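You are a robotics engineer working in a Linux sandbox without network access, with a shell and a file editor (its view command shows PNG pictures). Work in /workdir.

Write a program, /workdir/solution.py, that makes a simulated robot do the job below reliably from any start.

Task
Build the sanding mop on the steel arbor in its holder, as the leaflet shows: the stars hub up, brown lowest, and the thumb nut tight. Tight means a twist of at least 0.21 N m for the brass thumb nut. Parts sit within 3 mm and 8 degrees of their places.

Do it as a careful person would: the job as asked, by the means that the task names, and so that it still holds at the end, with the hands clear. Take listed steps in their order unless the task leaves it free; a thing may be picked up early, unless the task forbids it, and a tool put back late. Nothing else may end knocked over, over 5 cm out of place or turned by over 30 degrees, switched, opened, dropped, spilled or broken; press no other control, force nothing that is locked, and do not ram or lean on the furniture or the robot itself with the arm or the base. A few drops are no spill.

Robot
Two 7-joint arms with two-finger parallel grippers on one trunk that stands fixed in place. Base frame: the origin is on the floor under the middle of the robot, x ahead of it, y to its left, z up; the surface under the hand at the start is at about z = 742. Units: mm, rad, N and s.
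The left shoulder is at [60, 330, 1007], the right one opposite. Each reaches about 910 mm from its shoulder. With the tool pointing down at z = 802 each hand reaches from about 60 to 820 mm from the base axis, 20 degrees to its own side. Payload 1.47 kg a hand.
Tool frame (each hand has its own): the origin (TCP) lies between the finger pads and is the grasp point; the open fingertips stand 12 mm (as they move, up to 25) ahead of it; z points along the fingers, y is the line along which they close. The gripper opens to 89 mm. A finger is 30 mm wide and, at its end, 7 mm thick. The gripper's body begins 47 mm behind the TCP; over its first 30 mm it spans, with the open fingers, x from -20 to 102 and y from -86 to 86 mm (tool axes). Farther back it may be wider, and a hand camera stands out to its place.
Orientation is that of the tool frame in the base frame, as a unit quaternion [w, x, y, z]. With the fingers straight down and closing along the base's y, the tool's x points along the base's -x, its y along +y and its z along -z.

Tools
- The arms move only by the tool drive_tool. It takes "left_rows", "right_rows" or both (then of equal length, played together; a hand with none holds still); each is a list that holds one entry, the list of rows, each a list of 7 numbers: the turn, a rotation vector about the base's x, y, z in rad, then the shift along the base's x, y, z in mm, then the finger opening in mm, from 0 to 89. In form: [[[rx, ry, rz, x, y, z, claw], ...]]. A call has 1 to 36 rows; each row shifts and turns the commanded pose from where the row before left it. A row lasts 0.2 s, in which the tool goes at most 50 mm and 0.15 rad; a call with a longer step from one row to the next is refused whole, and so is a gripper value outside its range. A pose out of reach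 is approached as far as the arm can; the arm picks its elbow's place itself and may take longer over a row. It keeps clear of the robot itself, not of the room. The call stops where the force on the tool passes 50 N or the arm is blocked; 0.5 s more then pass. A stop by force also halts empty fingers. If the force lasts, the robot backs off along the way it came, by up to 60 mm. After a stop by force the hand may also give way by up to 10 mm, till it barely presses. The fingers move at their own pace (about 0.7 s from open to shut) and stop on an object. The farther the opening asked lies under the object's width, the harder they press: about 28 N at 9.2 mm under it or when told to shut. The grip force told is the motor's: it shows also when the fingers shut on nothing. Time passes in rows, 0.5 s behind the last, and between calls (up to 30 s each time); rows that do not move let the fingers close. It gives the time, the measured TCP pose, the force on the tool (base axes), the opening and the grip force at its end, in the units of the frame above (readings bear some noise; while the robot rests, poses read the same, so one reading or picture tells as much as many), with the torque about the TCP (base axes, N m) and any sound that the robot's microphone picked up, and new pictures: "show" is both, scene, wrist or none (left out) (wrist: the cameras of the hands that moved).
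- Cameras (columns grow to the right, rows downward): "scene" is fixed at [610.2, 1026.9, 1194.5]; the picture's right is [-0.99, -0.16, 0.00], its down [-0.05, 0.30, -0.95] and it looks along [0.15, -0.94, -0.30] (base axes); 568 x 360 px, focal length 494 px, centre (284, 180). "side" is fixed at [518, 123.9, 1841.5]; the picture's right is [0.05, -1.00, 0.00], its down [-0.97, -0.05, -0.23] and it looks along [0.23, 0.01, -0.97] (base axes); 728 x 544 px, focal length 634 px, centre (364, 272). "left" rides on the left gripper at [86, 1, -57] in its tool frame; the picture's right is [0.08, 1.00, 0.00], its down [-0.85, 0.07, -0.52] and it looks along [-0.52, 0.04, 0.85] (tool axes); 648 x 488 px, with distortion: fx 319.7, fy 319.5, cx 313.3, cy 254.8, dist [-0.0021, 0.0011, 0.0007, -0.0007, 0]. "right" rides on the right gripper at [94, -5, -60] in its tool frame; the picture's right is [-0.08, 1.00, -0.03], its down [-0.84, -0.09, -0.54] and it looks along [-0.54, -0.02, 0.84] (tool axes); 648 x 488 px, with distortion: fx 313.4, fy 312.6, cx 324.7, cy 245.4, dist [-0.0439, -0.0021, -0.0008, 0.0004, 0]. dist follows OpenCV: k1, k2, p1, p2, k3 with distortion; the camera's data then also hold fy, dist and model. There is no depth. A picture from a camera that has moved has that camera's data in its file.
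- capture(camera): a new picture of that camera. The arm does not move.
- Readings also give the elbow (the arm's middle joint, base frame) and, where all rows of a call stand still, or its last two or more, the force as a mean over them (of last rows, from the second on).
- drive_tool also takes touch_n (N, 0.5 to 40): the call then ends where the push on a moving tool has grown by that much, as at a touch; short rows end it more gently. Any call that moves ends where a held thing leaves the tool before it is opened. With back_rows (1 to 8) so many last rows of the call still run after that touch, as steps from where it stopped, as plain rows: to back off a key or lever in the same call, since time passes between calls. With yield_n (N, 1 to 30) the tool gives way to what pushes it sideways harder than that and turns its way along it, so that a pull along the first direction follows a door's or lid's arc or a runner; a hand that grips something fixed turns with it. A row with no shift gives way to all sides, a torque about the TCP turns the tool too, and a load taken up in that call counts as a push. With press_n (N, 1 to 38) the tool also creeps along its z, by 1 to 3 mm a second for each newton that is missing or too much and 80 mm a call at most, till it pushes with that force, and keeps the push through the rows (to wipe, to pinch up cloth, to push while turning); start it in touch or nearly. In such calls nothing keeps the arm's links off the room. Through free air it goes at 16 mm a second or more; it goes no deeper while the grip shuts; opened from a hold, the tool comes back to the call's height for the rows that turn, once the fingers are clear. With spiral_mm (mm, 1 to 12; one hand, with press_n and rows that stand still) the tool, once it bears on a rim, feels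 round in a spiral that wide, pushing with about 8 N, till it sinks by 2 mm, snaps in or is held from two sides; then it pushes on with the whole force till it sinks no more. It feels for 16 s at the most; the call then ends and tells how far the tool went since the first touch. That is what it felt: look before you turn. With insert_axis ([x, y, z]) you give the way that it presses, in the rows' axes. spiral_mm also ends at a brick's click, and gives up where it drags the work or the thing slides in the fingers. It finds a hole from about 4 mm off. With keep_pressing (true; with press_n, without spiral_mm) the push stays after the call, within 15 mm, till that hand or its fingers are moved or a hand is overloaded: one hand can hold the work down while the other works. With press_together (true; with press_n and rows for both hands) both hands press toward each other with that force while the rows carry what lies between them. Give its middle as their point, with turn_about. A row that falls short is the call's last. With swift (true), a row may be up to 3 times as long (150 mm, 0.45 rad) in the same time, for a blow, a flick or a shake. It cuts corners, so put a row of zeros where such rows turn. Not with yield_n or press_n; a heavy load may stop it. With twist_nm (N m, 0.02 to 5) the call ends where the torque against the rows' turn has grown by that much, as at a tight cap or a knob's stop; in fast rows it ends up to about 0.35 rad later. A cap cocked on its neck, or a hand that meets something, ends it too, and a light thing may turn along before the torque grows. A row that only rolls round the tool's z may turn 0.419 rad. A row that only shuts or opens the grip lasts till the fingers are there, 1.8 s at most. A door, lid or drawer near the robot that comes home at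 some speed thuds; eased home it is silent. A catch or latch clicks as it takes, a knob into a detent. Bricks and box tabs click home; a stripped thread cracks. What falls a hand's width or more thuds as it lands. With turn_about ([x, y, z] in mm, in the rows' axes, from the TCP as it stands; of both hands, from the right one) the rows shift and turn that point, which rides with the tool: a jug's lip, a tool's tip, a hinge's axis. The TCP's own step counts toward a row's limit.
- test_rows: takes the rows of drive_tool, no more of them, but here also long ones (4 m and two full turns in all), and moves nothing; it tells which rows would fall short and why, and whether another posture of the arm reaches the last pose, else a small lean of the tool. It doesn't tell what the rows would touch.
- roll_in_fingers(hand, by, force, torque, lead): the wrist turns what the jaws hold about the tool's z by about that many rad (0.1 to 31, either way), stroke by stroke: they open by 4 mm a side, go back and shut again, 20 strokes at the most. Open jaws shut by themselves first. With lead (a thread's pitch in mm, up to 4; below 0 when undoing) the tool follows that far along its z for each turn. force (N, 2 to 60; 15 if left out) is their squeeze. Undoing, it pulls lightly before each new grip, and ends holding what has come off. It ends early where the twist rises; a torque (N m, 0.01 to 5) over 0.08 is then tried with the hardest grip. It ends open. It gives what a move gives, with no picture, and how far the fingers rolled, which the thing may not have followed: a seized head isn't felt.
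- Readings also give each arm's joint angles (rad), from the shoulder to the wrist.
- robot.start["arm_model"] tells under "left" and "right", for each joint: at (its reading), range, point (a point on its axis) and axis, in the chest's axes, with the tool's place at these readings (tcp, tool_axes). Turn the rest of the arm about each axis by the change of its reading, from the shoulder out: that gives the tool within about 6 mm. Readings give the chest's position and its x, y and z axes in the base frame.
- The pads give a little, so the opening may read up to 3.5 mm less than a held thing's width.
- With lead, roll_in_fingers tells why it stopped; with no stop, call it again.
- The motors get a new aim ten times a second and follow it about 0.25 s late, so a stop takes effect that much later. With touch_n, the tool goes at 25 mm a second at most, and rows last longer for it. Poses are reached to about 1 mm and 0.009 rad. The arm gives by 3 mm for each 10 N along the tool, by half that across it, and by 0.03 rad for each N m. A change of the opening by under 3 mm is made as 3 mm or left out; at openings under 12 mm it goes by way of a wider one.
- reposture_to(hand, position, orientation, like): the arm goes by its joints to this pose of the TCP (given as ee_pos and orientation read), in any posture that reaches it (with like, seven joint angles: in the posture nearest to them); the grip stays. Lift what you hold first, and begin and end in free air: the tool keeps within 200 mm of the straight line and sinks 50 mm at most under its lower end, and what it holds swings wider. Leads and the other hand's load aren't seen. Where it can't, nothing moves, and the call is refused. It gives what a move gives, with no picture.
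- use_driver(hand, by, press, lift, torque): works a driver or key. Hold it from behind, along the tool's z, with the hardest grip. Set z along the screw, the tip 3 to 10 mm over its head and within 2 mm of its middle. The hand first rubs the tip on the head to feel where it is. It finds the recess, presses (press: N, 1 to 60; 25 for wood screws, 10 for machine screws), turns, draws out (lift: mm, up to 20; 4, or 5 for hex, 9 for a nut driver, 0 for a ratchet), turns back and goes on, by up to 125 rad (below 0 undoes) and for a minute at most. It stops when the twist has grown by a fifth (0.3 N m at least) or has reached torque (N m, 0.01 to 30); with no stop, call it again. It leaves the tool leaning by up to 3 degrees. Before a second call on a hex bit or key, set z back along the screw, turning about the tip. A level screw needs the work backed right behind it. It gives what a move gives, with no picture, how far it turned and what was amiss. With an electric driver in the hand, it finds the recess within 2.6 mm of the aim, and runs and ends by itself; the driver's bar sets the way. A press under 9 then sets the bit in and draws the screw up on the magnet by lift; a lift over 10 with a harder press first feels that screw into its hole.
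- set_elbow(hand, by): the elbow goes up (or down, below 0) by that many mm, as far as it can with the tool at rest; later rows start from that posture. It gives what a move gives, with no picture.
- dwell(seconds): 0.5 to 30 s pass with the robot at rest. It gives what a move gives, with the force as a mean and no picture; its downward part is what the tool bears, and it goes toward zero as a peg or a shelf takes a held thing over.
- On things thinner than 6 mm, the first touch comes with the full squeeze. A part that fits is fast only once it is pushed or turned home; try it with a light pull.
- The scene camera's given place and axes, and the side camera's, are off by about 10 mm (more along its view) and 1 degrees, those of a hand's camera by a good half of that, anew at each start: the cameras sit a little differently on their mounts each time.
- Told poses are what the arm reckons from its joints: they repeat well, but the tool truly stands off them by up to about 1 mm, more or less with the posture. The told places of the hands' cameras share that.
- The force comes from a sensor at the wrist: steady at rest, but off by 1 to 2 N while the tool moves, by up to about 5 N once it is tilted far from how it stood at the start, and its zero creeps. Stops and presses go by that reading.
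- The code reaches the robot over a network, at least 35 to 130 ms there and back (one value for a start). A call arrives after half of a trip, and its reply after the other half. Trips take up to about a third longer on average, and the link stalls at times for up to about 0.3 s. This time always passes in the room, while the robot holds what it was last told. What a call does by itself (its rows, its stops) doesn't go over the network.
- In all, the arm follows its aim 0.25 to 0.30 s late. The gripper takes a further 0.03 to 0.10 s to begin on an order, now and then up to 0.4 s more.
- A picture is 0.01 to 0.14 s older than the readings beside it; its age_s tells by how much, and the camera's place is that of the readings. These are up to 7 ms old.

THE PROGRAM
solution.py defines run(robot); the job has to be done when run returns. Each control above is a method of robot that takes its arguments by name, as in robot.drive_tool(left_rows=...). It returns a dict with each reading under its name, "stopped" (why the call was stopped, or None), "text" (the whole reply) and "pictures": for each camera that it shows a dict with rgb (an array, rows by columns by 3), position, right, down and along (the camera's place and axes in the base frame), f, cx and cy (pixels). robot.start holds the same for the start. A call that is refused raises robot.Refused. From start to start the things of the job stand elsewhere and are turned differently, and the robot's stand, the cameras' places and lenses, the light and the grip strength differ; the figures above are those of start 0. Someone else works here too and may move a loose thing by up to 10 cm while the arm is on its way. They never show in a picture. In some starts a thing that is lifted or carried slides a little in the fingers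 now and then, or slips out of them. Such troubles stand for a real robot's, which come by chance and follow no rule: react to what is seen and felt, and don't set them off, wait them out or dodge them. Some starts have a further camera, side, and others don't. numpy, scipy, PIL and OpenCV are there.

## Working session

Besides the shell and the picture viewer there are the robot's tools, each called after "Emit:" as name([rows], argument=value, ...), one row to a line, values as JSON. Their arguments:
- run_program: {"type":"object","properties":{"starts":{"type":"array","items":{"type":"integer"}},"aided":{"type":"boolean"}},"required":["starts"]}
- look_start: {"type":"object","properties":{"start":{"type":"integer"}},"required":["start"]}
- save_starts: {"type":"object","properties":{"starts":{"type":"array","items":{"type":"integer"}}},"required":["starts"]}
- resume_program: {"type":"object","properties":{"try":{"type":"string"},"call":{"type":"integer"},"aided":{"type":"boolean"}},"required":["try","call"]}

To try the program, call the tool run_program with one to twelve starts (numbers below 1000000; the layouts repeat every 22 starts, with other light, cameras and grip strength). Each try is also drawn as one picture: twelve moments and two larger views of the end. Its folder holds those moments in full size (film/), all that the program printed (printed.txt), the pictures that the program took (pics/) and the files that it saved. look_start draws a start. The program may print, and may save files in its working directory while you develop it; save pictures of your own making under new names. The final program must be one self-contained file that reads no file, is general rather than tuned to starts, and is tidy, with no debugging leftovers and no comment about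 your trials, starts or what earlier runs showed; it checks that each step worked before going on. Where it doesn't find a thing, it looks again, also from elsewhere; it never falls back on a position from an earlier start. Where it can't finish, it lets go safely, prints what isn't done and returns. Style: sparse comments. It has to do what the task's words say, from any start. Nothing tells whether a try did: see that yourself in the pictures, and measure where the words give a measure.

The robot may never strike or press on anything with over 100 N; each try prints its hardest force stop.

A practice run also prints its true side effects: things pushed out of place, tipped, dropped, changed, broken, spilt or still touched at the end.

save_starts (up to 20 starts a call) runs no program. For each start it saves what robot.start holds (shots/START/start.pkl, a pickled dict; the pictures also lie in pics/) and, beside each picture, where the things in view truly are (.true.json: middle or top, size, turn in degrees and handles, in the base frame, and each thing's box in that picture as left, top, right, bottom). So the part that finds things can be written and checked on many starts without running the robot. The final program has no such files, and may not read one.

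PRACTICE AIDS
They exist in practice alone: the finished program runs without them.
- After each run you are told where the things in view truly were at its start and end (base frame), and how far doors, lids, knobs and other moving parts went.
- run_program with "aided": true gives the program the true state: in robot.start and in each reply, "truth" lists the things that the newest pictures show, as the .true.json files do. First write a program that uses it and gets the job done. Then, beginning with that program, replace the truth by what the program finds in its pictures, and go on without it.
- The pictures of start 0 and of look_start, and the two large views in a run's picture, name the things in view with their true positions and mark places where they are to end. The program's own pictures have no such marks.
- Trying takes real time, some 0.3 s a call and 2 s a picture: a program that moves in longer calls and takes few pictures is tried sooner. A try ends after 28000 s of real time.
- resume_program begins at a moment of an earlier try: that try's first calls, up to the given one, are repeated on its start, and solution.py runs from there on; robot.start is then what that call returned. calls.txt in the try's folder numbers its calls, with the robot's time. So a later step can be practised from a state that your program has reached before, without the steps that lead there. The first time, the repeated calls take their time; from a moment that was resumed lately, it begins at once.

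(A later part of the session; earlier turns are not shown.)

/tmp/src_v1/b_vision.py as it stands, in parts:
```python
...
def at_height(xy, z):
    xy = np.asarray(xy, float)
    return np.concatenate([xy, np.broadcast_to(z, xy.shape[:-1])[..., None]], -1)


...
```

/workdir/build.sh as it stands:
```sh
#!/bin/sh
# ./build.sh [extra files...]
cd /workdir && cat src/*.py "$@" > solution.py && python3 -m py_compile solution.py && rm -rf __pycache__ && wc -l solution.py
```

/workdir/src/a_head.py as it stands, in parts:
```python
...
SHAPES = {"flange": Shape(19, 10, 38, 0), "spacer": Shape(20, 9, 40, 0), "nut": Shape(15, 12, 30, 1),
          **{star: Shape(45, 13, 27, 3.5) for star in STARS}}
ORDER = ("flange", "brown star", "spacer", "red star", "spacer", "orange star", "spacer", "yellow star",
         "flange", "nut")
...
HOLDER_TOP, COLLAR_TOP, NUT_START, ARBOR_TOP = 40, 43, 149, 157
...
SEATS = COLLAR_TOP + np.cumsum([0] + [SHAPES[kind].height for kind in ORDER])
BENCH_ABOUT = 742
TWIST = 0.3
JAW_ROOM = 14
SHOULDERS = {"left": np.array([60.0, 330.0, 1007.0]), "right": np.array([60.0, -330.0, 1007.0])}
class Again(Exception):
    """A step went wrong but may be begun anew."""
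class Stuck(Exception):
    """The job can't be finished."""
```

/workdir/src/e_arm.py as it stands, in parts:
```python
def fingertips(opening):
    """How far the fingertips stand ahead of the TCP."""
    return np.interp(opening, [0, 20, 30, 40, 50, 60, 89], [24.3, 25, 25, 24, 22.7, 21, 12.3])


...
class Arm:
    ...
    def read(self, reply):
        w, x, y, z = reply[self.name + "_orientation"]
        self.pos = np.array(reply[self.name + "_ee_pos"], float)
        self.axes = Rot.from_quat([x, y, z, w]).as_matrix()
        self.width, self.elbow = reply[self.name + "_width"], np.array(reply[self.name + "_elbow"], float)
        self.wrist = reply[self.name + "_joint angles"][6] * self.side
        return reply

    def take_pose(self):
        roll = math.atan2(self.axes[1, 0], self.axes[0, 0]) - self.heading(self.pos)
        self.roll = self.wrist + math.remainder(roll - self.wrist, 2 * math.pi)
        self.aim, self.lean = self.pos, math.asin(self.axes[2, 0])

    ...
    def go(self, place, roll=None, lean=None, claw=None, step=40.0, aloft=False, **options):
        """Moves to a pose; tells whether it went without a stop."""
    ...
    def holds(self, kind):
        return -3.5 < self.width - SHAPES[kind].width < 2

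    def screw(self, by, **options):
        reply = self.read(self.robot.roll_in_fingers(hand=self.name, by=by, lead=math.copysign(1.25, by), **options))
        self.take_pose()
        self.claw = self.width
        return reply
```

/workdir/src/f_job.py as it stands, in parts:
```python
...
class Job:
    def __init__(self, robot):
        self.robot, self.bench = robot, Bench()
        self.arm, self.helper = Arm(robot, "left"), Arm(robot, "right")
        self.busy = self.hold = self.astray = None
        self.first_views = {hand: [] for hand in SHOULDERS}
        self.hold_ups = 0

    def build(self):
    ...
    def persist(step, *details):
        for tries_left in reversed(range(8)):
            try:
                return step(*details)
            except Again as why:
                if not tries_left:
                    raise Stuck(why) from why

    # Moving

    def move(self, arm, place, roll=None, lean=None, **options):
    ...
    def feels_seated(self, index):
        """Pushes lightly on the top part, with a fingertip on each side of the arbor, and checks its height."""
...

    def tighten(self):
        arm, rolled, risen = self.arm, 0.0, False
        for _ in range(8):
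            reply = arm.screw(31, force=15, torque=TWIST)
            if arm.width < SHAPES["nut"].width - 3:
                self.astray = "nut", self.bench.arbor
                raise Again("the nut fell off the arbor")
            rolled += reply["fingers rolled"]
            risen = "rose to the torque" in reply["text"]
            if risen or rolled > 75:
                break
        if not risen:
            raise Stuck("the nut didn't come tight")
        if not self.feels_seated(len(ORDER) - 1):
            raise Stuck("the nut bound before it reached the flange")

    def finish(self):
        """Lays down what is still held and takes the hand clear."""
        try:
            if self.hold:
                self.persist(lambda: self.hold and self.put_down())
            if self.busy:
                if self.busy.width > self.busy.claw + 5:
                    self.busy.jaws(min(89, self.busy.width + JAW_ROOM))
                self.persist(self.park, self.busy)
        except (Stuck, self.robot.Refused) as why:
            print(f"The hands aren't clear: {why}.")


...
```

```bash
cd /workdir && for d in runs/015_start*; do echo "== $d"; cat $d/printed.txt | tail -2 | cut -c1-200; grep -e '!!' -e blocked -e heard -e '= fallen' -e lay_flat -e spiral $d/log.txt | cut -c1-190 | sort | uniq -c | sort -k2 | head -12; done
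```

```text
== runs/015_start1012
Not finished: the arbor stands beyond the arms' reach. Not fitted: flange, brown star, spacer, red star, spacer, orange star, spacer, yellow star, flange, nut.
== runs/015_start1013
The mop is built and its nut is tight.
== runs/015_start1015
The mop is built and its nut is tight.
      1    !! pick Again something came to lie beside the brown star
      1    = fallen [.,.,.] brown star [499.7 523.9] [] -> Lie([500.1 523.9 737.7] [-0.01  0.02  1.  ]) 
      1    > lay_flat brown star Lie([500.1 523.9 737.7] [-0.01  0.02  1.  ]) (wall 78)
      1   !! thread Again the brown star slipped out of the fingers
      1   !! thread Again the yellow star slid in the fingers
== runs/015_start1016
The mop is built and its nut is tight.
== runs/015_start1017
The mop is built and its nut is tight.
      2    !! pick Again the spacer wasn't where it had been seen
== runs/015_start1018
The mop is built and its nut is tight.
      2    !! pick Again the flange wasn't where it had been seen
== runs/015_start1023
The mop is built and its nut is tight.
== runs/015_start1024
The mop is built and its nut is tight.
      1    !! pick Again something came to lie beside the brown star
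      1    !! pick Again the brown star wasn't where it had been seen
== runs/015_start1025
The mop is built and its nut is tight.
== runs/015_start1028
The mop is built and its nut is tight.
== runs/015_start1029
The mop is built and its nut is tight.
      2    !! pick Again the spacer wasn't where it had been seen
== runs/015_start1030
The mop is built and its nut is tight.
      1    !! seize Again the fingers didn't get a true hold of the nut
      1   !! thread Again the spacer slipped out of the fingers
      1   #117 l 185.6 d [  0.   0. 178.] c 30  -> [515.4, -30.0, 907.4] F [-0.6, 0.0, -0.4] w 29.7 0.1 j7 -0.3 ex 225 el 52 heard: thud | stopped in row 7 (left hand): the held thing left the tool;
```

```bash
cd /workdir && cat dev/trace.py; ls dev; grep -v -e '  T ' -e capture -e '= note' -e true_cam runs/015_start1012/log.txt | cut -c1-200 | head -40
```

```text
# ---- development trace (not part of the final program) ----
import time as _time, traceback as _tb
_F = open("log.txt", "w"); _T0 = _time.time(); _D = [0]
np.set_printoptions(precision=2, suppress=True, linewidth=250)
def _log(*a):
    print(" " * _D[0] + " ".join(str(x) for x in a), file=_F, flush=True)
def _fmt(x):
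    if isinstance(x, Arm): return x.name
    if isinstance(x, Part): return f"<{x.kind} {x.xy} n{len(x.sightings)}>"
    if isinstance(x, Grasp): return f"G({x.arm.name} r{x.roll:.2f} l{x.lean:.2f} room{x.room:.1f})"
    if isinstance(x, dict): return "{" + " ".join(f"{p.kind[:2]}{np.round(s.xy).astype(int).tolist()}" for p, s in x.items()) + "}"
    if isinstance(x, Lie): return f"Lie({np.round(x.base, 1)} {x.up})"
    if isinstance(x, float): return f"{x:.2f}"
    if isinstance(x, View) or callable(x): return "."
    if isinstance(x, list): return "[" + ",".join(map(_fmt, x)) + "]"
    return str(x)
def _wrap(cls, name, enter=True, after=None):
    f = getattr(cls, name)
    def g(self, *a, **k):
        if enter: _log(">", name, *map(_fmt, a), f"(wall {_time.time()-_T0:.0f})")
        _D[0] += 1
        try:
            r = f(self, *a, **k)
        except Exception as e:
            if not getattr(e, "told", 0): e.told = 1; _log("!!", name, type(e).__name__, e)
            raise
        finally:
            _D[0] -= 1
        if not enter or r is not None: _log("=", name, *([] if enter else map(_fmt, a)), "->", _fmt(r), after(self) if after else "")
        return r
    setattr(cls, name, g)
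for _n in "survey measure_arbor pick put_down make_room take fit thread feels_seated sees_on_arbor tighten finish look_down retrieve lay_flat seize turn_over".split():
    if hasattr(Job, _n): _wrap(Job, _n)
_wrap(Job, "offset_in_hand", False); _wrap(Bench, "note", False); _wrap(Bench, "fallen", False)
_wrap(Bench, "true_cameras", False, lambda b: f"top {b.top:.2f} {np.r_[(*b.mounts.values(),)]*([1,1,1,1e3,1e3,1e3]*2)} arbor {b.arbor} wood {b.wood_limit:.2f}")
class _Proxy:
    def __init__(self, robot):
        self.r, self.start, self.Refused, self.n, self.last, self.known = robot, robot.start, robot.Refused, 0, robot.start, set()
        self.truth(robot.start)
    def truth(self, r):
        for t in r.get("truth") or []:
            key = (t["name"], tuple(t["centre"]), t.get("tilt"))
            if key not in self.known and "leaflet" not in t["name"]:
                self.known.add(key); _log("  T", t["name"], t["centre"], "tilt", t.get("tilt"), t.get("foot_top_z"))
    def __getattr__(self, name):
        def call(**k):
            r = getattr(self.r, name)(**k); self.n += 1
            h = k.get("hand") or k.get("camera") or ("left" if "left_rows" in k else "right")
            if name == "capture":
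                _log(f"#{self.n} capture", h)
            else:
                rows = np.array(k.get(h + "_rows", [[[0] * 7]])[0])
                _log(f"#{self.n}", h[0], r["time_s"], "d", np.round(rows[:, 3:6].sum(0), 1), "c", round(rows[-1, 6]), {a: b for a, b in k.items() if "rows" not in a} or "", "->", r[h + "_ee_pos"],
                     "F", r[h + "_force"], "w", r[h + "_width"], r[h + "_gripper_force"], "j7 %.1f" % r[h + "_joint angles"][6], "ex", round(r[h + "_elbow"][0]), "el", round(float((np.array(r[h + "_elbow"]) - SHOULDERS[h])[:2] @ turned(math.atan2(*(r[h + "_ee_pos"] - SHOULDERS[h])[1::-1]))[:, 1])), " | ".join(r["text"].split("chest axes")[1].split("\n")[1:])[:260])
            self.truth(r)
            return r
        return call
_run = run
def run(robot):
    try:
        _run(_Proxy(robot))
    except Exception:
        _log(_tb.format_exc()); print(_tb.format_exc()[-600:])
    _log("END", f"(wall {_time.time()-_T0:.0f})")
arm0.py
base.py
data.py
drop.py
e1.py
e2.py
e3.py
e4.py
lib.py
mont.py
mounts.pkl
pics.py
short.py
t_arb.py
t_ba.py
t_cover.py
t_det.py
t_fall.py
t_fall2.py
t_hold.py
trace.py
truth.py
x_back.py
x_roll.py
> survey (wall 0)
 > look_down left 490 -0.20 (wall 0)
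  #1 r 1.1 d [0 0 0] c 0 {'hand': 'right', 'by': 250} -> [350.3, -175.9, 1133.4] F [0.0, 0.1, -0.1] w 88.8 0.1 j7 -2.5 ex 4 el -39 
  #2 r 3.4 d [  82.7 -249.5  -33.5] c 89  -> [432.8, -425.5, 1100.4] F [0.0, 0.0, -0.1] w 88.8 0.1 j7 -2.5 ex 11 el -68 
  #3 l 6.3 d [93.3 35.2  3.6] c 89  -> [459.5, 175.7, 1126.6] F [-0.1, 0.2, 0.0] w 88.8 0.0 j7 -1.3 ex 57 el 21 
  #4 l 8.9 d [81.  57.   3.2] c 89  -> [540.3, 232.8, 1129.5] F [-0.2, 0.3, -0.1] w 88.8 0.0 j7 0.0 ex 28 el 12 
 = look_down -> . 
 > look_down left 490 -0.70 (wall 6)
  #6 l 11.7 d [-105.6 -218.4    0.2] c 89  -> [434.2, 14.2, 1129.7] F [-0.3, 0.4, 0.1] w 88.8 0.1 j7 -0.0 ex 30 el -5 
 = look_down -> . 
 > look_down left 490 0.04 (wall 9)
  #8 l 14.8 d [115.1 335.    0.1] c 89  -> [550.0, 348.9, 1129.8] F [-0.5, 0.1, -0.3] w 88.8 0.1 j7 0.1 ex 25 el 22 
 = look_down -> . 
 > look_down left 490 -0.76 (wall 11)
  #10 l 18.1 d [-134.8 -356.9    0.1] c 89  -> [415.4, -7.7, 1129.6] F [0.1, 0.6, -0.1] w 88.8 0.0 j7 -0.0 ex 27 el -10 
 = look_down -> . 
= survey -> [852.83  30.01] 
> finish (wall 14)
 #12 l 21.7 d [ 17.9 433.  -29.8] c 89  -> [432.0, 425.7, 1099.0] F [-0.1, 0.0, 0.2] w 88.8 0.0 j7 0.1 ex 14 el 37 
END (wall 16)
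```

```bash
cd /workdir && for s in 0 22 44 66 88 110 132 154 220000; do python3 - <<EOF
import json,glob,math
seen={}
for f in glob.glob('shots/$s/**/*.true.json',recursive=True):
    d=json.load(open(f))
    L=d if isinstance(d,list) else d.get('things',d)
    for t in L:
        c=t.get('centre') or t.get('top')
        seen[(t['name'],tuple(c))]=1
print($s)
for (n,c) in sorted(seen):
    dl=math.dist(c,(60,330,1007)); dr=math.dist(c,(60,-330,1007))
    print('   ',n,c,round(min(dl,dr)),end=';')
print()
EOF
done
```

```text
0
    brass thumb nut (880.0, 1.0, 748.0) 921;    brown sanding star (837.0, -68.0, 748.0) 860;    metal flange (638.0, -21.0, 747.0) 705;    metal flange (793.0, -230.0, 747.0) 784;    orange sanding star (1017.0, 147.0, 748.0) 1008;    red sanding star (1032.0, 336.0, 748.0) 1006;    wooden spacer (652.0, 192.0, 746.0) 662;    wooden spacer (688.0, 273.0, 746.0) 682;    wooden spacer (709.0, 101.0, 746.0) 736;    yellow sanding star (882.0, 254.0, 748.0) 865;
22
    brass thumb nut (892.0, -69.0, 751.0) 909;    brown sanding star (849.0, -138.0, 751.0) 851;    metal flange (650.0, -91.0, 750.0) 686;    metal flange (805.0, -300.0, 750.0) 789;    orange sanding star (1029.0, 78.0, 751.0) 1033;    red sanding star (1044.0, 267.0, 751.0) 1019;    wooden spacer (664.0, 122.0, 749.0) 689;    wooden spacer (700.0, 203.0, 749.0) 702;    wooden spacer (721.0, 31.0, 749.0) 770;    yellow sanding star (894.0, 184.0, 751.0) 885;
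44
    brass thumb nut (705.0, 131.0, 745.0) 724;    brown sanding star (723.0, 51.0, 746.0) 765;    metal flange (549.0, -57.0, 744.0) 619;    metal flange (807.0, -94.0, 744.0) 826;    orange sanding star (698.0, 331.0, 746.0) 689;    red sanding star (575.0, 475.0, 746.0) 595;    steel arbor (607.0, 174.0, 820.0) 599;    wooden spacer (377.0, 187.0, 744.0) 436;    wooden spacer (409.0, 104.0, 744.0) 492;    wooden spacer (514.0, 80.0, 744.0) 581;    yellow sanding star (527.0, 311.0, 746.0) 535;
66
    brass thumb nut (880.0, 1.0, 753.0) 919;    brown sanding star (837.0, -68.0, 754.0) 858;    metal flange (638.0, -21.0, 752.0) 703;    metal flange (793.0, -230.0, 752.0) 783;    orange sanding star (1017.0, 147.0, 754.0) 1007;    red sanding star (1032.0, 336.0, 754.0) 1004;    wooden spacer (652.0, 192.0, 752.0) 659;    wooden spacer (688.0, 273.0, 752.0) 680;    wooden spacer (709.0, 101.0, 752.0) 734;    yellow sanding star (882.0, 254.0, 754.0) 863;
88
    brass thumb nut (880.0, 1.0, 752.0) 920;    brown sanding star (837.0, -68.0, 752.0) 859;    metal flange (638.0, -21.0, 751.0) 704;    metal flange (793.0, -230.0, 751.0) 783;    orange sanding star (1017.0, 147.0, 752.0) 1007;    red sanding star (1032.0, 336.0, 752.0) 1005;    wooden spacer (652.0, 192.0, 750.0) 660;    wooden spacer (688.0, 273.0, 750.0) 681;    wooden spacer (709.0, 101.0, 750.0) 735;    yellow sanding star (882.0, 254.0, 752.0) 864;
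110
    brass thumb nut (705.0, 131.0, 740.0) 726;    brown sanding star (723.0, 51.0, 740.0) 767;    metal flange (549.0, -57.0, 739.0) 621;    metal flange (807.0, -94.0, 739.0) 828;    orange sanding star (698.0, 331.0, 740.0) 692;    red sanding star (575.0, 475.0, 740.0) 598;    steel arbor (607.0, 174.0, 815.0) 600;    wooden spacer (377.0, 187.0, 738.0) 440;    wooden spacer (409.0, 104.0, 738.0) 495;    wooden spacer (514.0, 80.0, 738.0) 584;    yellow sanding star (527.0, 311.0, 740.0) 538;
132
    brass thumb nut (892.0, -69.0, 738.0) 913;    brown sanding star (849.0, -138.0, 738.0) 855;    metal flange (650.0, -91.0, 737.0) 691;    metal flange (805.0, -300.0, 737.0) 793;    orange sanding star (1029.0, 78.0, 738.0) 1037;    red sanding star (1044.0, 267.0, 738.0) 1022;    wooden spacer (664.0, 122.0, 736.0) 694;    wooden spacer (700.0, 203.0, 736.0) 707;    wooden spacer (721.0, 31.0, 736.0) 774;    yellow sanding star (894.0, 184.0, 738.0) 888;
154
    brass thumb nut (880.0, 1.0, 753.0) 919;    brown sanding star (837.0, -68.0, 754.0) 858;    metal flange (638.0, -21.0, 752.0) 703;    metal flange (793.0, -230.0, 752.0) 783;    orange sanding star (1017.0, 147.0, 754.0) 1007;    red sanding star (1032.0, 336.0, 754.0) 1004;    wooden spacer (652.0, 192.0, 752.0) 659;    wooden spacer (688.0, 273.0, 752.0) 680;    wooden spacer (709.0, 101.0, 752.0) 734;    yellow sanding star (882.0, 254.0, 754.0) 863;
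220000
    brass thumb nut (705.0, 131.0, 743.0) 725;    brown sanding star (723.0, 51.0, 743.0) 766;    metal flange (549.0, -57.0, 742.0) 620;    metal flange (807.0, -94.0, 742.0) 827;    orange sanding star (698.0, 331.0, 743.0) 690;    red sanding star (575.0, 475.0, 743.0) 597;    steel arbor (607.0, 174.0, 818.0) 599;    wooden spacer (377.0, 187.0, 741.0) 438;    wooden spacer (409.0, 104.0, 741.0) 494;    wooden spacer (514.0, 80.0, 741.0) 583;    yellow sanding star (527.0, 311.0, 743.0) 537;
```

View /workdir/start0/pics/000_side.png

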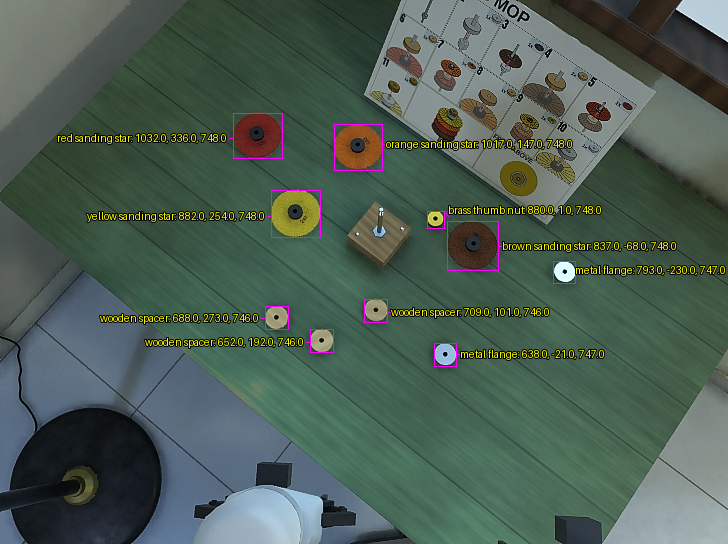

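```bash
cd /workdir && grep -v -e '  T ' -e '= note' -e true_cam runs/015_start1013/log.txt | tail -22 | cut -c1-420; tail -12 runs/015_start1013/calls.txt | cut -c1-150
```

```text
   = offset_in_hand nut 27.03 -> [-0.45 -0.28] 
 > thread 9 (wall 350)
  #186 l 271.1 d [  0.   0. 176.] c 20  -> [543.1, 350.8, 936.5] F [-0.8, 0.0, -0.6] w 29.6 24.4 j7 -0.1 ex 135 el -18 
  #187 l 272.8 d [134.  -99.8   0.2] c 20  -> [677.9, 250.3, 936.9] F [-0.5, 0.1, -0.5] w 29.6 24.7 j7 -0.2 ex 252 el -59 
   #188 capture left
  = offset_in_hand nut 27.03 -> [-0.76 -0.15] 
  #189 l 274.1 d [  0.5   0.2 -13.9] c 20 {'touch_n': 4} -> [677.8, 250.7, 923.4] F [-0.5, 0.0, -0.3] w 29.6 24.9 j7 -0.2 ex 254 el -61 
  #190 l 277.1 d [  0.1   0.1 -17.1] c 20 {'touch_n': 3} -> [678.0, 251.3, 910.1] F [-0.5, 0.0, 0.5] w 29.6 25.1 j7 -0.2 ex 256 el -60 stopped in row 12 (left hand): the force on the tool changed by as much as was asked; the commanded pose now lies on the row's line, as far along as the tool got
  #191 l 278.2 d [0. 0. 0.] c 20 {'press_n': 5} -> [678.5, 251.3, 910.1] F [-1.3, 0.1, 4.5] w 29.6 24.4 j7 -0.2 ex 256 el -60 
 > tighten (wall 400)
  #192 l 341.2 d [0 0 0] c 0 {'hand': 'left', 'by': 31, 'lead': 1.25, 'force': 15, 'torque': 0.3} -> [678.8, 251.9, 907.8] F [-0.5, -0.1, 0.2] w 44.7 0.0 j7 -2.7 ex 267 el 39 fingers rolled: 18.5 | strokes: 7
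  #193 l 402.0 d [0 0 0] c 0 {'hand': 'left', 'by': 31, 'lead': 1.25, 'force': 15, 'torque': 0.3} -> [678.0, 252.2, 905.1] F [-0.4, -0.2, 0.2] w 44.3 0.1 j7 -2.8 ex 269 el 53 fingers rolled: 15.882 | strokes: 6
  #194 l 435.3 d [0 0 0] c 0 {'hand': 'left', 'by': 31, 'lead': 1.25, 'force': 15, 'torque': 0.3} -> [677.3, 252.1, 904.0] F [-0.3, -0.1, 0.2] w 44.1 0.0 j7 0.3 ex 260 el -3 fingers rolled: 3.718 | strokes: 4 | stopped: the twist at the wrist rose to the torque asked for
  > feels_seated 9 (wall 1249)
   #195 l 436.3 d [ 0.   0.  33.1] c 44  -> [677.4, 251.9, 936.9] F [-0.3, -0.2, 0.2] w 44.1 0.1 j7 0.3 ex 255 el -2 
   #196 l 437.2 d [-0.  -1.   0.1] c 18  -> [677.6, 250.9, 936.8] F [-0.1, 0.2, 0.1] w 18.1 0.0 j7 0.0 ex 257 el 1 
   #197 l 441.9 d [ -0.1   0.1 -30. ] c 18 {'touch_n': 6} -> [678.0, 250.9, 913.3] F [-0.6, 0.1, 0.9] w 18.1 0.0 j7 0.0 ex 261 el 1 stopped in row 20 (left hand): the force on the tool changed by as much as was asked; the commanded pose now lies on the row's line, as far along as the tool got
   #198 l 443.5 d [ 0.   0.  23.8] c 18  -> [677.6, 250.8, 936.4] F [-0.4, -0.1, 0.4] w 18.1 0.0 j7 0.0 ex 257 el 1 
  = feels_seated -> True 
> finish (wall 1262)
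 #199 l 446.6 d [-244.8  174.4  163.2] c 18  -> [432.8, 424.5, 1100.0] F [-0.4, -0.1, 0.2] w 18.1 0.2 j7 0.0 ex 19 el 14 
END (wall 1264)
188 272.9 s capture
189 274.1 s drive_tool
190 277.1 s drive_tool
191 278.2 s drive_tool
192 341.2 s roll_in_fingers
193 402.0 s roll_in_fingers
194 435.3 s roll_in_fingers
195 436.3 s drive_tool
196 437.2 s drive_tool
197 441.9 s drive_tool
198 443.5 s drive_tool
199 446.6 s drive_tool
```

```bash
cd /workdir && cat > dev/twist.py <<'EOF'


def run(robot):
    h = "left"
    def drive(rz, claw, **k):
        r = robot.drive_tool(left_rows=[[[0, 0, rz, 0, 0, 0, claw], [0, 0, 0, 0, 0, 0, claw], [0, 0, 0, 0, 0, 0, claw]]], **k)
        return r
    r = drive(0, 44); print("open", r[h + "_torque"], r[h + "_force"])
    robot.drive_tool(left_rows=[[[0, 0, 0, 0, 0, 0, 0]]])
    r = drive(0, 0); print("shut", r[h + "_torque"], r[h + "_force"], r[h + "_width"], r[h + "_gripper_force"])
    for i in range(16):
        r = drive(0.015, 0)
        print("undo", round(0.015 * (i + 1), 3), r[h + "_joint angles"][6], r[h + "_torque"], r[h + "_force"])
EOF
./build.sh dev/twist.py
```

```text
1161 solution.py
```

Emit:
resume_program(try="015_start1013", call=194)

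```text
start 1013: the program ran to its end; ended at 457 s after 19 calls; force stops 0; side effects: mop nut is still touched; picture: runs/016_start1013/film.png
truly, at the start (base frame, mm): metal flange middle [533.0, 106.0, 740.0], turned -158.0 degrees; brown sanding star middle [814.0, 578.0, 741.0], turned 49.0 degrees; wooden spacer middle [674.0, 444.0, 739.0], turned -54.0 degrees; red sanding star middle [510.0, 263.0, 741.0], turned -32.0 degrees; wooden spacer middle [674.0, -12.0, 739.0], turned -126.0 degrees; orange sanding star middle [758.0, 353.0, 741.0], turned -159.0 degrees; wooden spacer middle [692.0, 47.0, 739.0], turned 0.0 degrees; yellow sanding star middle [612.0, 563.0, 741.0], turned 123.0 degrees; metal flange middle [711.0, 119.0, 740.0], turned 26.0 degrees; brass thumb nut middle [544.0, 351.0, 741.0], turned 10.0 degrees; steel arbor middle [677.0, 251.0, 816.0], turned -100.0 degrees
truly, at the end (base frame, mm): metal flange middle [678.0, 252.0, 871.0], turned -137.0 degrees; brown sanding star middle [677.0, 250.0, 794.0], turned 81.0 degrees; wooden spacer middle [678.0, 251.0, 805.0], turned -63.0 degrees; red sanding star middle [678.0, 251.0, 816.0], turned -54.0 degrees; wooden spacer middle [678.0, 251.0, 849.0], turned -106.0 degrees; orange sanding star middle [678.0, 251.0, 838.0], turned -166.0 degrees; wooden spacer middle [677.0, 251.0, 827.0], turned 73.0 degrees; yellow sanding star middle [678.0, 251.0, 860.0], turned 96.0 degrees; metal flange middle [677.0, 251.0, 783.0], turned 77.0 degrees; brass thumb nut middle [678.0, 251.0, 882.0], turned -18.0 degrees; steel arbor middle [678.0, 251.0, 816.0], turned -97.0 degrees; sanding mop leaflet middle [969.0, 202.0, 867.0], turned -102.0 degrees
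open [0.01, -0.06, 0.01] [-0.3, -0.1, 0.3]
shut [0.02, -0.05, 0.02] [-0.3, -0.1, 0.4] 30.0 28.0
undo 0.015 0.278 [0.01, -0.07, 0.01] [-0.2, -0.1, 0.3]
undo 0.03 0.29 [0.0, -0.06, 0.01] [-0.3, -0.2, 0.3]
undo 0.045 0.305 [-0.01, -0.03, 0.0] [-0.3, -0.4, 0.2]
undo 0.06 0.323 [-0.04, -0.01, 0.01] [-0.3, 0.0, 0.5]
undo 0.075 0.333 [0.02, -0.04, -0.03] [-0.2, -0.2, 0.3]
undo 0.09 0.347 [0.02, -0.05, -0.16] [-0.3, -0.4, 0.2]
undo 0.105 0.36 [0.02, -0.04, -0.18] [-0.3, -0.5, 0.2]
undo 0.12 0.372 [-0.05, -0.03, -0.19] [-0.1, -1.4, 0.3]
undo 0.135 0.387 [0.03, -0.07, -0.18] [-0.4, -0.7, 0.2]
undo 0.15 0.4 [0.02, -0.05, -0.18] [-0.4, -0.5, 0.2]
undo 0.165 0.419 [0.03, -0.05, -0.14] [-0.4, -0.8, 0.1]
undo 0.18 0.428 [-0.06, -0.07, -0.14] [-0.1, -2.0, -0.1]
undo 0.195 0.44 [0.02, -0.05, -0.12] [-0.2, -0.9, 0.1]
undo 0.21 0.459 [0.0, -0.07, -0.11] [-0.4, -0.5, 0.0]
undo 0.225 0.473 [0.03, -0.03, -0.09] [-1.1, -0.6, 0.2]
undo 0.24 0.489 [0.03, -0.08, -0.04] [-0.7, -0.4, 0.2]
```

```bash
cd /workdir && cat > dev/twist.py <<'EOF'


def run(robot):
    h = "left"
    def drive(rz, claw, **k):
        return robot.drive_tool(left_rows=[[[0, 0, rz, 0, 0, 0, claw], [0, 0, 0, 0, 0, 0, claw], [0, 0, 0, 0, 0, 0, claw]]], **k)
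    def truth(r):
        return [(t["name"][:11], {k: v for k, v in t.items() if k in ("turn", "turned", "yaw", "turn_deg")}) for t in r.get("truth") or [] if "nut" in t["name"] or "arbor" in t["name"]]
    r = drive(0, 44, show="scene"); print([t for t in r["truth"] if "nut" in t["name"]])
    robot.drive_tool(left_rows=[[[0, 0, 0, 0, 0, 0, 0]]])
    r = drive(0, 0); print("shut", r[h + "_torque"], r[h + "_force"], r[h + "_width"], r[h + "_gripper_force"])
    for i in range(22):
        r = drive(-0.012, 0, show="scene")
        print("on", r[h + "_joint angles"][6], r[h + "_torque"][2], truth(r), r["text"].split("chest axes")[1].split("\n")[1:][:1] if "heard" in r["text"] else "")
EOF
./build.sh dev/twist.py
```

```text
1162 solution.py
```

Emit:
resume_program(try="015_start1013", call=194, aided=true)

```text
start 1013: the program ran to its end; ended at 465 s after 25 calls; force stops 0; side effects: mop nut is still touched; picture: runs/017_start1013/film.png
truly, at the start (base frame, mm): metal flange middle [533.0, 106.0, 740.0], turned -158.0 degrees; brown sanding star middle [814.0, 578.0, 741.0], turned 49.0 degrees; wooden spacer middle [674.0, 444.0, 739.0], turned -54.0 degrees; red sanding star middle [510.0, 263.0, 741.0], turned -32.0 degrees; wooden spacer middle [674.0, -12.0, 739.0], turned -126.0 degrees; orange sanding star middle [758.0, 353.0, 741.0], turned -159.0 degrees; wooden spacer middle [692.0, 47.0, 739.0], turned 0.0 degrees; yellow sanding star middle [612.0, 563.0, 741.0], turned 123.0 degrees; metal flange middle [711.0, 119.0, 740.0], turned 26.0 degrees; brass thumb nut middle [544.0, 351.0, 741.0], turned 10.0 degrees; steel arbor middle [677.0, 251.0, 816.0], turned -100.0 degrees
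truly, at the end (base frame, mm): metal flange middle [677.0, 252.0, 871.0], turned -144.0 degrees; brown sanding star middle [677.0, 250.0, 794.0], turned 74.0 degrees; red sanding star middle [677.0, 251.0, 816.0], turned -60.0 degrees; orange sanding star middle [678.0, 251.0, 838.0], turned -173.0 degrees; yellow sanding star middle [678.0, 251.0, 860.0], turned 89.0 degrees; brass thumb nut middle [677.0, 251.0, 882.0], turned -26.0 degrees; steel arbor middle [677.0, 251.0, 816.0], turned -104.0 degrees; sanding mop leaflet middle [969.0, 202.0, 867.0], turned -102.0 degrees
[{'name': 'brass thumb nut', 'centre': [678.0, 251.0, 882.0], 'size': [30.0, 30.0, 12.0], 'yaw': -23.0, 'tilt': 0, 'foot_top_z': [876.0, 888.0]}]
shut [0.02, -0.05, 0.02] [-0.3, -0.1, 0.4] 30.0 28.0
on 0.257 0.01 [('brass thumb', {'yaw': -23.0}), ('steel arbor', {'yaw': -102.0})] 
on 0.244 0.01 [('brass thumb', {'yaw': -24.0}), ('steel arbor', {'yaw': -102.0})] 
on 0.232 0.02 [('brass thumb', {'yaw': -25.0}), ('steel arbor', {'yaw': -103.0})] 
on 0.225 0.1 [('brass thumb', {'yaw': -25.0}), ('steel arbor', {'yaw': -104.0})] 
on 0.215 0.22 [('brass thumb', {'yaw': -26.0}), ('steel arbor', {'yaw': -104.0})] 
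on 0.204 0.25 [('brass thumb', {'yaw': -26.0}), ('steel arbor', {'yaw': -104.0})] 
on 0.195 0.25 [('brass thumb', {'yaw': -26.0}), ('steel arbor', {'yaw': -104.0})] 
on 0.183 0.23 [('brass thumb', {'yaw': -26.0}), ('steel arbor', {'yaw': -104.0})] 
on 0.175 0.24 [('brass thumb', {'yaw': -26.0}), ('steel arbor', {'yaw': -104.0})] 
on 0.159 0.23 [('brass thumb', {'yaw': -26.0}), ('steel arbor', {'yaw': -104.0})] 
on 0.145 0.17 [('brass thumb', {'yaw': -26.0}), ('steel arbor', {'yaw': -104.0})] 
on 0.134 0.22 [('brass thumb', {'yaw': -26.0}), ('steel arbor', {'yaw': -104.0})] 
on 0.124 0.2 [('brass thumb', {'yaw': -26.0}), ('steel arbor', {'yaw': -104.0})] 
on 0.113 0.2 [('brass thumb', {'yaw': -26.0}), ('steel arbor', {'yaw': -104.0})] 
on 0.099 0.17 [('brass thumb', {'yaw': -26.0}), ('steel arbor', {'yaw': -104.0})] 
on 0.089 0.17 [('brass thumb', {'yaw': -26.0}), ('steel arbor', {'yaw': -104.0})] 
on 0.077 0.17 [('brass thumb', {'yaw': -26.0}), ('steel arbor', {'yaw': -104.0})] 
on 0.063 0.14 [('brass thumb', {'yaw': -26.0}), ('steel arbor', {'yaw': -104.0})] 
on 0.051 0.14 [('brass thumb', {'yaw': -26.0}), ('steel arbor', {'yaw': -104.0})] 
on 0.042 0.14 [('brass thumb', {'yaw': -26.0}), ('steel arbor', {'yaw': -104.0})] 
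on 0.026 0.11 [('brass thumb', {'yaw': -26.0}), ('steel arbor', {'yaw': -104.0})] 
on 0.017 0.07 [('brass thumb', {'yaw': -26.0}), ('steel arbor', {'yaw': -104.0})]
```

```bash
cd /workdir && cat > dev/twist.py <<'EOF'


def run(robot):
    h = "left"
    def truth():
        r = robot.capture(camera="scene")
        y = {t["name"][:5]: t["yaw"] for t in r.get("truth") or []}
        return y.get("brass"), y.get("steel"), (y["brass"] - y["steel"]) if "steel" in y and "brass" in y else None
    print(truth())
    for T in (0.3, 0.3, 0.35, 0.4, 0.5, 0.7):
        r = robot.roll_in_fingers(hand=h, by=1.0, lead=1.25, force=15, torque=T)
        print(T, r["time_s"], r[h + "_torque"], " | ".join(r["text"].split("chest axes")[1].split("\n")[1:]), truth())
EOF
./build.sh dev/twist.py
```

```text
1160 solution.py
```

Emit:
resume_program(try="015_start1013", call=194, aided=true)

```text
start 1013: the program ran to its end; ended at 511 s after 13 calls; force stops 0; side effects: none; picture: runs/018_start1013/film.png
truly, at the start (base frame, mm): metal flange middle [533.0, 106.0, 740.0], turned -158.0 degrees; brown sanding star middle [814.0, 578.0, 741.0], turned 49.0 degrees; wooden spacer middle [674.0, 444.0, 739.0], turned -54.0 degrees; red sanding star middle [510.0, 263.0, 741.0], turned -32.0 degrees; wooden spacer middle [674.0, -12.0, 739.0], turned -126.0 degrees; orange sanding star middle [758.0, 353.0, 741.0], turned -159.0 degrees; wooden spacer middle [692.0, 47.0, 739.0], turned 0.0 degrees; yellow sanding star middle [612.0, 563.0, 741.0], turned 123.0 degrees; metal flange middle [711.0, 119.0, 740.0], turned 26.0 degrees; brass thumb nut middle [544.0, 351.0, 741.0], turned 10.0 degrees; steel arbor middle [677.0, 251.0, 816.0], turned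 -100.0 degrees
truly, at the end (base frame, mm): metal flange middle [678.0, 251.0, 871.0], turned -144.0 degrees; brown sanding star middle [677.0, 250.0, 794.0], turned 74.0 degrees; red sanding star middle [677.0, 251.0, 816.0], turned -61.0 degrees; orange sanding star middle [678.0, 251.0, 838.0], turned -173.0 degrees; yellow sanding star middle [678.0, 251.0, 860.0], turned 89.0 degrees; brass thumb nut middle [677.0, 251.0, 882.0], turned -26.0 degrees; steel arbor middle [677.0, 251.0, 816.0], turned -104.0 degrees; sanding mop leaflet middle [969.0, 202.0, 867.0], turned -102.0 degrees
(-23.0, -101.0, 78.0)
0.3 448.3 [0.01, -0.03, 0.01] fingers rolled: 0.175 | strokes: 2 | stopped: the twist at the wrist rose to the torque asked for (-22.0, -100.0, 78.0)
0.3 461.6 [-0.03, -0.02, 0.01] fingers rolled: 0.384 | strokes: 2 | stopped: the twist at the wrist rose to the torque asked for (-23.0, -101.0, 78.0)
0.35 475.0 [0.01, -0.06, 0.02] fingers rolled: 0.384 | strokes: 2 | stopped: the twist at the wrist rose to the torque asked for (-23.0, -101.0, 78.0)
0.4 489.9 [0.03, -0.05, 0.01] fingers rolled: 0.995 | strokes: 2 (-25.0, -103.0, 78.0)
0.5 497.6 [0.01, -0.08, 0.01] fingers rolled: 0.995 | strokes: 1 (-25.0, -103.0, 78.0)
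0.7 511.0 [0.0, -0.07, 0.01] fingers rolled: 0.995 | strokes: 1 (-26.0, -104.0, 78.0)
```

```bash
cd /workdir && sed -i 's/for T in (.*):/for T in (0.22, 0.26, 0.3, 0.35, 0.5):/; s/by=1.0, lead=1.25/by=-0.6, lead=-1.25/' dev/twist.py && ./build.sh dev/twist.py; grep -h "fingers rolled" runs/01[0-5]_start*/log.txt | grep -c "rose to"; for d in runs/010_start* runs/015_start*; do echo -n "$d: "; grep -h "fingers rolled" $d/log.txt | sed 's/.*-> \[[^]]*, \([0-9.]*\)\].*fingers rolled: \([0-9.]*\).*strokes: \([0-9]*\)\(.\{0,12\}\).*/z\1 r\2 s\3\4;/' | tr '\n' ' '; grep "press_n': 5" $d/log.txt | sed 's/.*-> \[[^]]*, \([0-9.]*\)\] F.* w \([0-9.]* [0-9.]*\) .*/ from \1 w \2/' | tr '\n' ' '; echo; done
```

```text
1160 solution.py
22
runs/010_start10: z919.3 r19.024 s7; z915.8 r15.708 s6; z915.6 r3.299 s4 | stopped: ;  from 921.7 w 29.6 23.1 
runs/010_start12: 
runs/010_start14: z912.6 r19.024 s7; z909.5 r15.359 s6; z909.1 r4.084 s4 | stopped: ;  from 915.6 w 30.0 26.0 
runs/010_start15: z916.3 r19.024 s7; z912.9 r15.359 s6; z912.7 r3.7 s4 | stopped: ;  from 918.8 w 29.1 22.9 
runs/010_start19: z904.2 r18.675 s7; z903.0 r15.708 s6; z903.2 r3.595 s5 | stopped: ;  from 907.1 w 29.5 23.7 
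runs/010_start2: z913.8 r19.024 s7; z910.6 r15.359 s6; z910.0 r3.578 s5 | stopped: ;  from 917.6 w 29.2 24.5 
runs/010_start20: z911.8 r19.024 s7; z910.1 r15.708 s6; z910.3 r3.194 s5 | stopped: ;  from 913.5 w 29.0 22.2 
runs/010_start21: z920.9 r19.024 s7; z918.3 r15.359 s6; z918.2 r4.049 s5 | stopped: ;  from 923.2 w 29.9 25.3 
runs/010_start44: z912.3 r19.024 s7; z910.1 r15.359 s6; z909.3 r3.7 s4 | stopped: ;  from 915.7 w 29.7 25.3 
runs/010_start7: z905.6 r19.024 s7; z904.7 r15.708 s6; z905.1 r3.683 s4 | stopped: ;  from 906.6 w 29.9 24.7 
runs/010_start8: z915.8 r18.5 s7; z913.4 r15.708 s6; z912.6 r4.084 s4 | stopped: ;  from 919.1 w 29.2 24.6 
runs/010_start9: z922.3 r19.024 s7; z920.0 r15.359 s6; z919.6 r3.735 s4 | stopped: ;  from 924.6 w 29.6 24.5 
runs/015_start1012: 
runs/015_start1013: z907.8 r18.5 s7; z905.1 r15.882 s6; z904.0 r3.718 s4 | stopped: ;  from 910.1 w 29.6 24.4 
runs/015_start1015: z911.2 r19.024 s7; z906.6 r18.5 s7; z906.3 r0.559 s2 | stopped: ;  from 915.5 w 28.7 21.3 
runs/015_start1016: z913.5 r19.024 s7; z910.4 r15.708 s6; z910.0 r3.211 s4 | stopped: ;  from 917.6 w 30.1 26.9 
runs/015_start1017: z910.4 r19.024 s7; z906.9 r15.359 s6; z905.5 r4.171 s4 | stopped: ;  from 912.8 w 29.2 24.6 
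runs/015_start1018: z921.8 r19.024 s7; z919.1 r15.708 s6; z918.6 r3.665 s4 | stopped: ;  from 924.0 w 29.6 24.7 
runs/015_start1023: z902.9 r18.5 s7; z899.8 r16.057 s6; z899.6 r4.067 s4 | stopped: ;  from 906.6 w 29.5 24.1 
runs/015_start1024: z910.0 r18.85 s7; z907.4 r15.708 s6; z906.5 r3.7 s4 | stopped: ;  from 912.5 w 30.0 24.7 
runs/015_start1025: z921.3 r19.024 s7; z919.4 r15.359 s6; z918.6 r3.7 s4 | stopped: ;  from 923.4 w 29.2 24.1 
runs/015_start1028: z913.7 r19.024 s7; z910.0 r15.359 s6; z908.9 r3.979 s4 | stopped: ;  from 916.9 w 29.2 22.3 
runs/015_start1029: z915.0 r19.024 s7; z912.6 r15.359 s6; z911.6 r7.592 s5 | stopped: ;  from 918.2 w 29.6 18.4 
runs/015_start1030: z916.6 r18.326 s7; z914.8 r16.406 s6; z914.9 r3.491 s4 | stopped: ;  from 918.8 w 29.7 18.5 
```

Emit:
resume_program(try="015_start1013", call=194, aided=true)

```text
start 1013: the program ran to its end; ended at 495 s after 11 calls; force stops 0; side effects: none; picture: runs/019_start1013/film.png
truly, at the start (base frame, mm): metal flange middle [533.0, 106.0, 740.0], turned -158.0 degrees; brown sanding star middle [814.0, 578.0, 741.0], turned 49.0 degrees; wooden spacer middle [674.0, 444.0, 739.0], turned -54.0 degrees; red sanding star middle [510.0, 263.0, 741.0], turned -32.0 degrees; wooden spacer middle [674.0, -12.0, 739.0], turned -126.0 degrees; orange sanding star middle [758.0, 353.0, 741.0], turned -159.0 degrees; wooden spacer middle [692.0, 47.0, 739.0], turned 0.0 degrees; yellow sanding star middle [612.0, 563.0, 741.0], turned 123.0 degrees; metal flange middle [711.0, 119.0, 740.0], turned 26.0 degrees; brass thumb nut middle [544.0, 351.0, 741.0], turned 10.0 degrees; steel arbor middle [677.0, 251.0, 816.0], turned -100.0 degrees
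truly, at the end (base frame, mm): metal flange middle [678.0, 251.0, 871.0], turned -136.0 degrees; brown sanding star middle [677.0, 250.0, 794.0], turned 81.0 degrees; red sanding star middle [677.0, 251.0, 816.0], turned -53.0 degrees; orange sanding star middle [678.0, 251.0, 838.0], turned -166.0 degrees; yellow sanding star middle [678.0, 251.0, 860.0], turned 97.0 degrees; brass thumb nut middle [677.0, 251.0, 882.0], turned -18.0 degrees; steel arbor middle [677.0, 251.0, 816.0], turned -96.0 degrees; sanding mop leaflet middle [969.0, 202.0, 867.0], turned -102.0 degrees
(-23.0, -101.0, 78.0)
0.22 448.6 [0.02, -0.06, 0.01] fingers rolled: -0.157 | strokes: 2 | stopped: the twist at the wrist rose to the torque asked for (-21.0, -99.0, 78.0)
0.26 461.1 [0.02, -0.05, 0.01] fingers rolled: -0.122 | strokes: 2 | stopped: the twist at the wrist rose to the torque asked for (-23.0, -101.0, 78.0)
0.3 474.2 [0.04, -0.03, 0.01] fingers rolled: -0.157 | strokes: 2 | stopped: the twist at the wrist rose to the torque asked for (-21.0, -100.0, 79.0)
0.35 488.1 [0.05, -0.05, 0.01] fingers rolled: -0.454 | strokes: 2 | stopped: the twist at the wrist rose to the torque asked for (-20.0, -99.0, 79.0)
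0.5 494.5 [0.05, -0.07, 0.0] fingers rolled: -0.593 | strokes: 1 (-18.0, -96.0, 78.0)
```

```bash
cd /workdir && cp -r src /tmp/src_v2 && python3 - <<'EOF'
import re
def sub(path, old, new):
    s = open(path).read()
    assert s.count(old) == 1, (path, old, s.count(old))
    open(path, "w").write(s.replace(old, new))
sub("src/a_head.py", "TWIST = 0.3\n", "PITCH, TWIST, PROOF_TWIST = 1.25, 0.3, 0.25\n")
sub("src/e_arm.py", '''    def screw(self, by, **options):
        reply = self.read(self.robot.roll_in_fingers(hand=self.name, by=by, lead=math.copysign(1.25, by), **options))
        self.take_pose()
        self.claw = self.width
        return reply
''', '''    def screw(self, twist):
        """Gives how far the fingers rolled and whether the twist was reached."""
        reply = self.read(self.robot.roll_in_fingers(hand=self.name, by=31, lead=PITCH, torque=twist))
        self.take_pose()
        self.claw = self.width
        return reply["fingers rolled"], "rose to the torque" in reply["text"]
''')
sub("src/f_job.py", '''            self.astray = None
            if kind == "nut":
                self.move(self.arm, at_height(self.bench.arbor, self.bench.top + NUT_START + 27), step=3, touch_n=4)
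''', '''            self.astray = None
''')
s = open("src/f_job.py").read()
a, b = s.index("    def tighten(self):"), s.index("    def finish(self):")
s = s[:a] + '''    def tighten(self):
        """Runs the nut down till the twist rises, then proves it with a fresh grip."""
        arm, bench, width, turns, twist = self.arm, self.bench, SHAPES["nut"].width, 0.0, TWIST
        for _ in range(8):
            if not arm.holds("nut"):
                underside = bench.top + max(NUT_START - turns * PITCH, SEATS[-2])
                arm.go(at_height(bench.arbor, underside + 3 + fingertips(width)), lean=0, step=3, touch_n=4)
            rolled, reached = arm.screw(twist)
            if arm.width < width - 3:
                self.astray = "nut", bench.arbor
                raise Again("the nut fell off the arbor")
            if reached and twist == PROOF_TWIST:
                break
            turns += rolled / (2 * math.pi)
            if reached or NUT_START - (turns - 2) * PITCH < SEATS[-2]:
                twist = PROOF_TWIST
        else:
            raise Stuck("the nut didn't come tight")
        if not self.feels_seated(len(ORDER) - 1):
            raise Stuck("the nut bound before it reached the flange")

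''' + s[b:]
open("src/f_job.py", "w").write(s)
sub("src/f_job.py", '''                    raise Stuck(why) from why
''', '''                    raise Stuck(why) from why
                print(f"Trying again: {why}.")
''')
EOF
awk 'length > 120 {print FILENAME": "FNR": "length}' src/*.py; ./build.sh dev/trace.py; for d in runs/015_start10{15,17,25,29,30} runs/010_start{7,19}; do grep -h -e "fingers rolled" -e "press_n': 5" $d/log.txt | sed 's/.*-> \(\[[^]]*\] F \[[^]]*\]\).*/\1/' | tr '\n' ' '; grep -o "arbor \[.*\] wood" $d/log.txt | tail -1; done; grep "press_n': 5" runs/015_start1029/log.txt runs/010_start7/log.txt | cut -c1-60
```

```text
src/c_find.py: 160: 121
src/d_bench.py: 93: 121
src/d_bench.py: 146: 124
1219 solution.py
[578.5, 280.1, 915.5] F [-1.7, -0.7, 5.3] [577.3, 281.0, 911.2] F [-0.6, -0.6, 0.2] [577.3, 280.1, 906.6] F [-0.5, -0.7, 0.2] [577.3, 280.1, 906.3] F [-0.5, -0.8, 0.4] arbor [577.69 280.01] wood
[575.2, 260.6, 912.8] F [0.2, -0.4, 4.3] [575.0, 260.7, 910.4] F [0.0, -0.2, 1.2] [574.4, 261.7, 906.9] F [0.0, -0.4, 1.3] [574.3, 261.2, 905.5] F [0.1, -0.5, 1.7] arbor [574.73 260.99] wood
[571.8, 298.4, 923.4] F [-0.4, 0.3, 4.0] [570.5, 299.4, 921.3] F [0.5, 0.1, 0.3] [570.0, 301.5, 919.4] F [1.2, 0.1, 0.0] [570.7, 301.2, 918.6] F [0.6, 0.2, 0.2] arbor [570.87 299.21] wood
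[582.2, 389.6, 918.2] F [-0.4, 0.6, 4.9] [581.5, 389.1, 915.0] F [0.4, 0.4, -0.2] [579.6, 389.9, 912.6] F [0.2, 0.1, 0.0] [581.2, 389.7, 911.6] F [0.1, 0.1, -0.1] arbor [581.27 390.02] wood
[586.6, 83.0, 918.8] F [-1.3, 0.4, 5.5] [586.5, 83.0, 916.6] F [-0.3, 0.2, -0.7] [587.6, 82.3, 914.8] F [0.1, 0.1, -0.6] [587.4, 82.8, 914.9] F [-0.1, 0.1, -0.7] arbor [586.82  82.87] wood
[559.9, 79.7, 906.6] F [-0.8, 0.2, 4.3] [559.2, 80.9, 905.6] F [-0.3, 0.3, 0.0] [558.3, 82.4, 904.7] F [-0.3, 0.4, 0.0] [558.5, 81.5, 905.1] F [-0.2, 0.3, 0.0] arbor [559.08  80.09] wood
[735.5, 247.4, 907.1] F [-0.7, -0.1, 4.1] [734.1, 248.0, 904.2] F [0.2, 0.0, 0.1] [734.6, 248.2, 903.0] F [0.3, 0.0, 0.2] [734.5, 248.1, 903.2] F [0.3, -0.4, 0.3] arbor [735.26 248.14] wood
runs/015_start1029/log.txt:  #181 l 273.4 d [0. 0. 0.] c 20 
runs/010_start7/log.txt:  #217 l 330.4 d [0. 0. 0.] c 20 {'p
```

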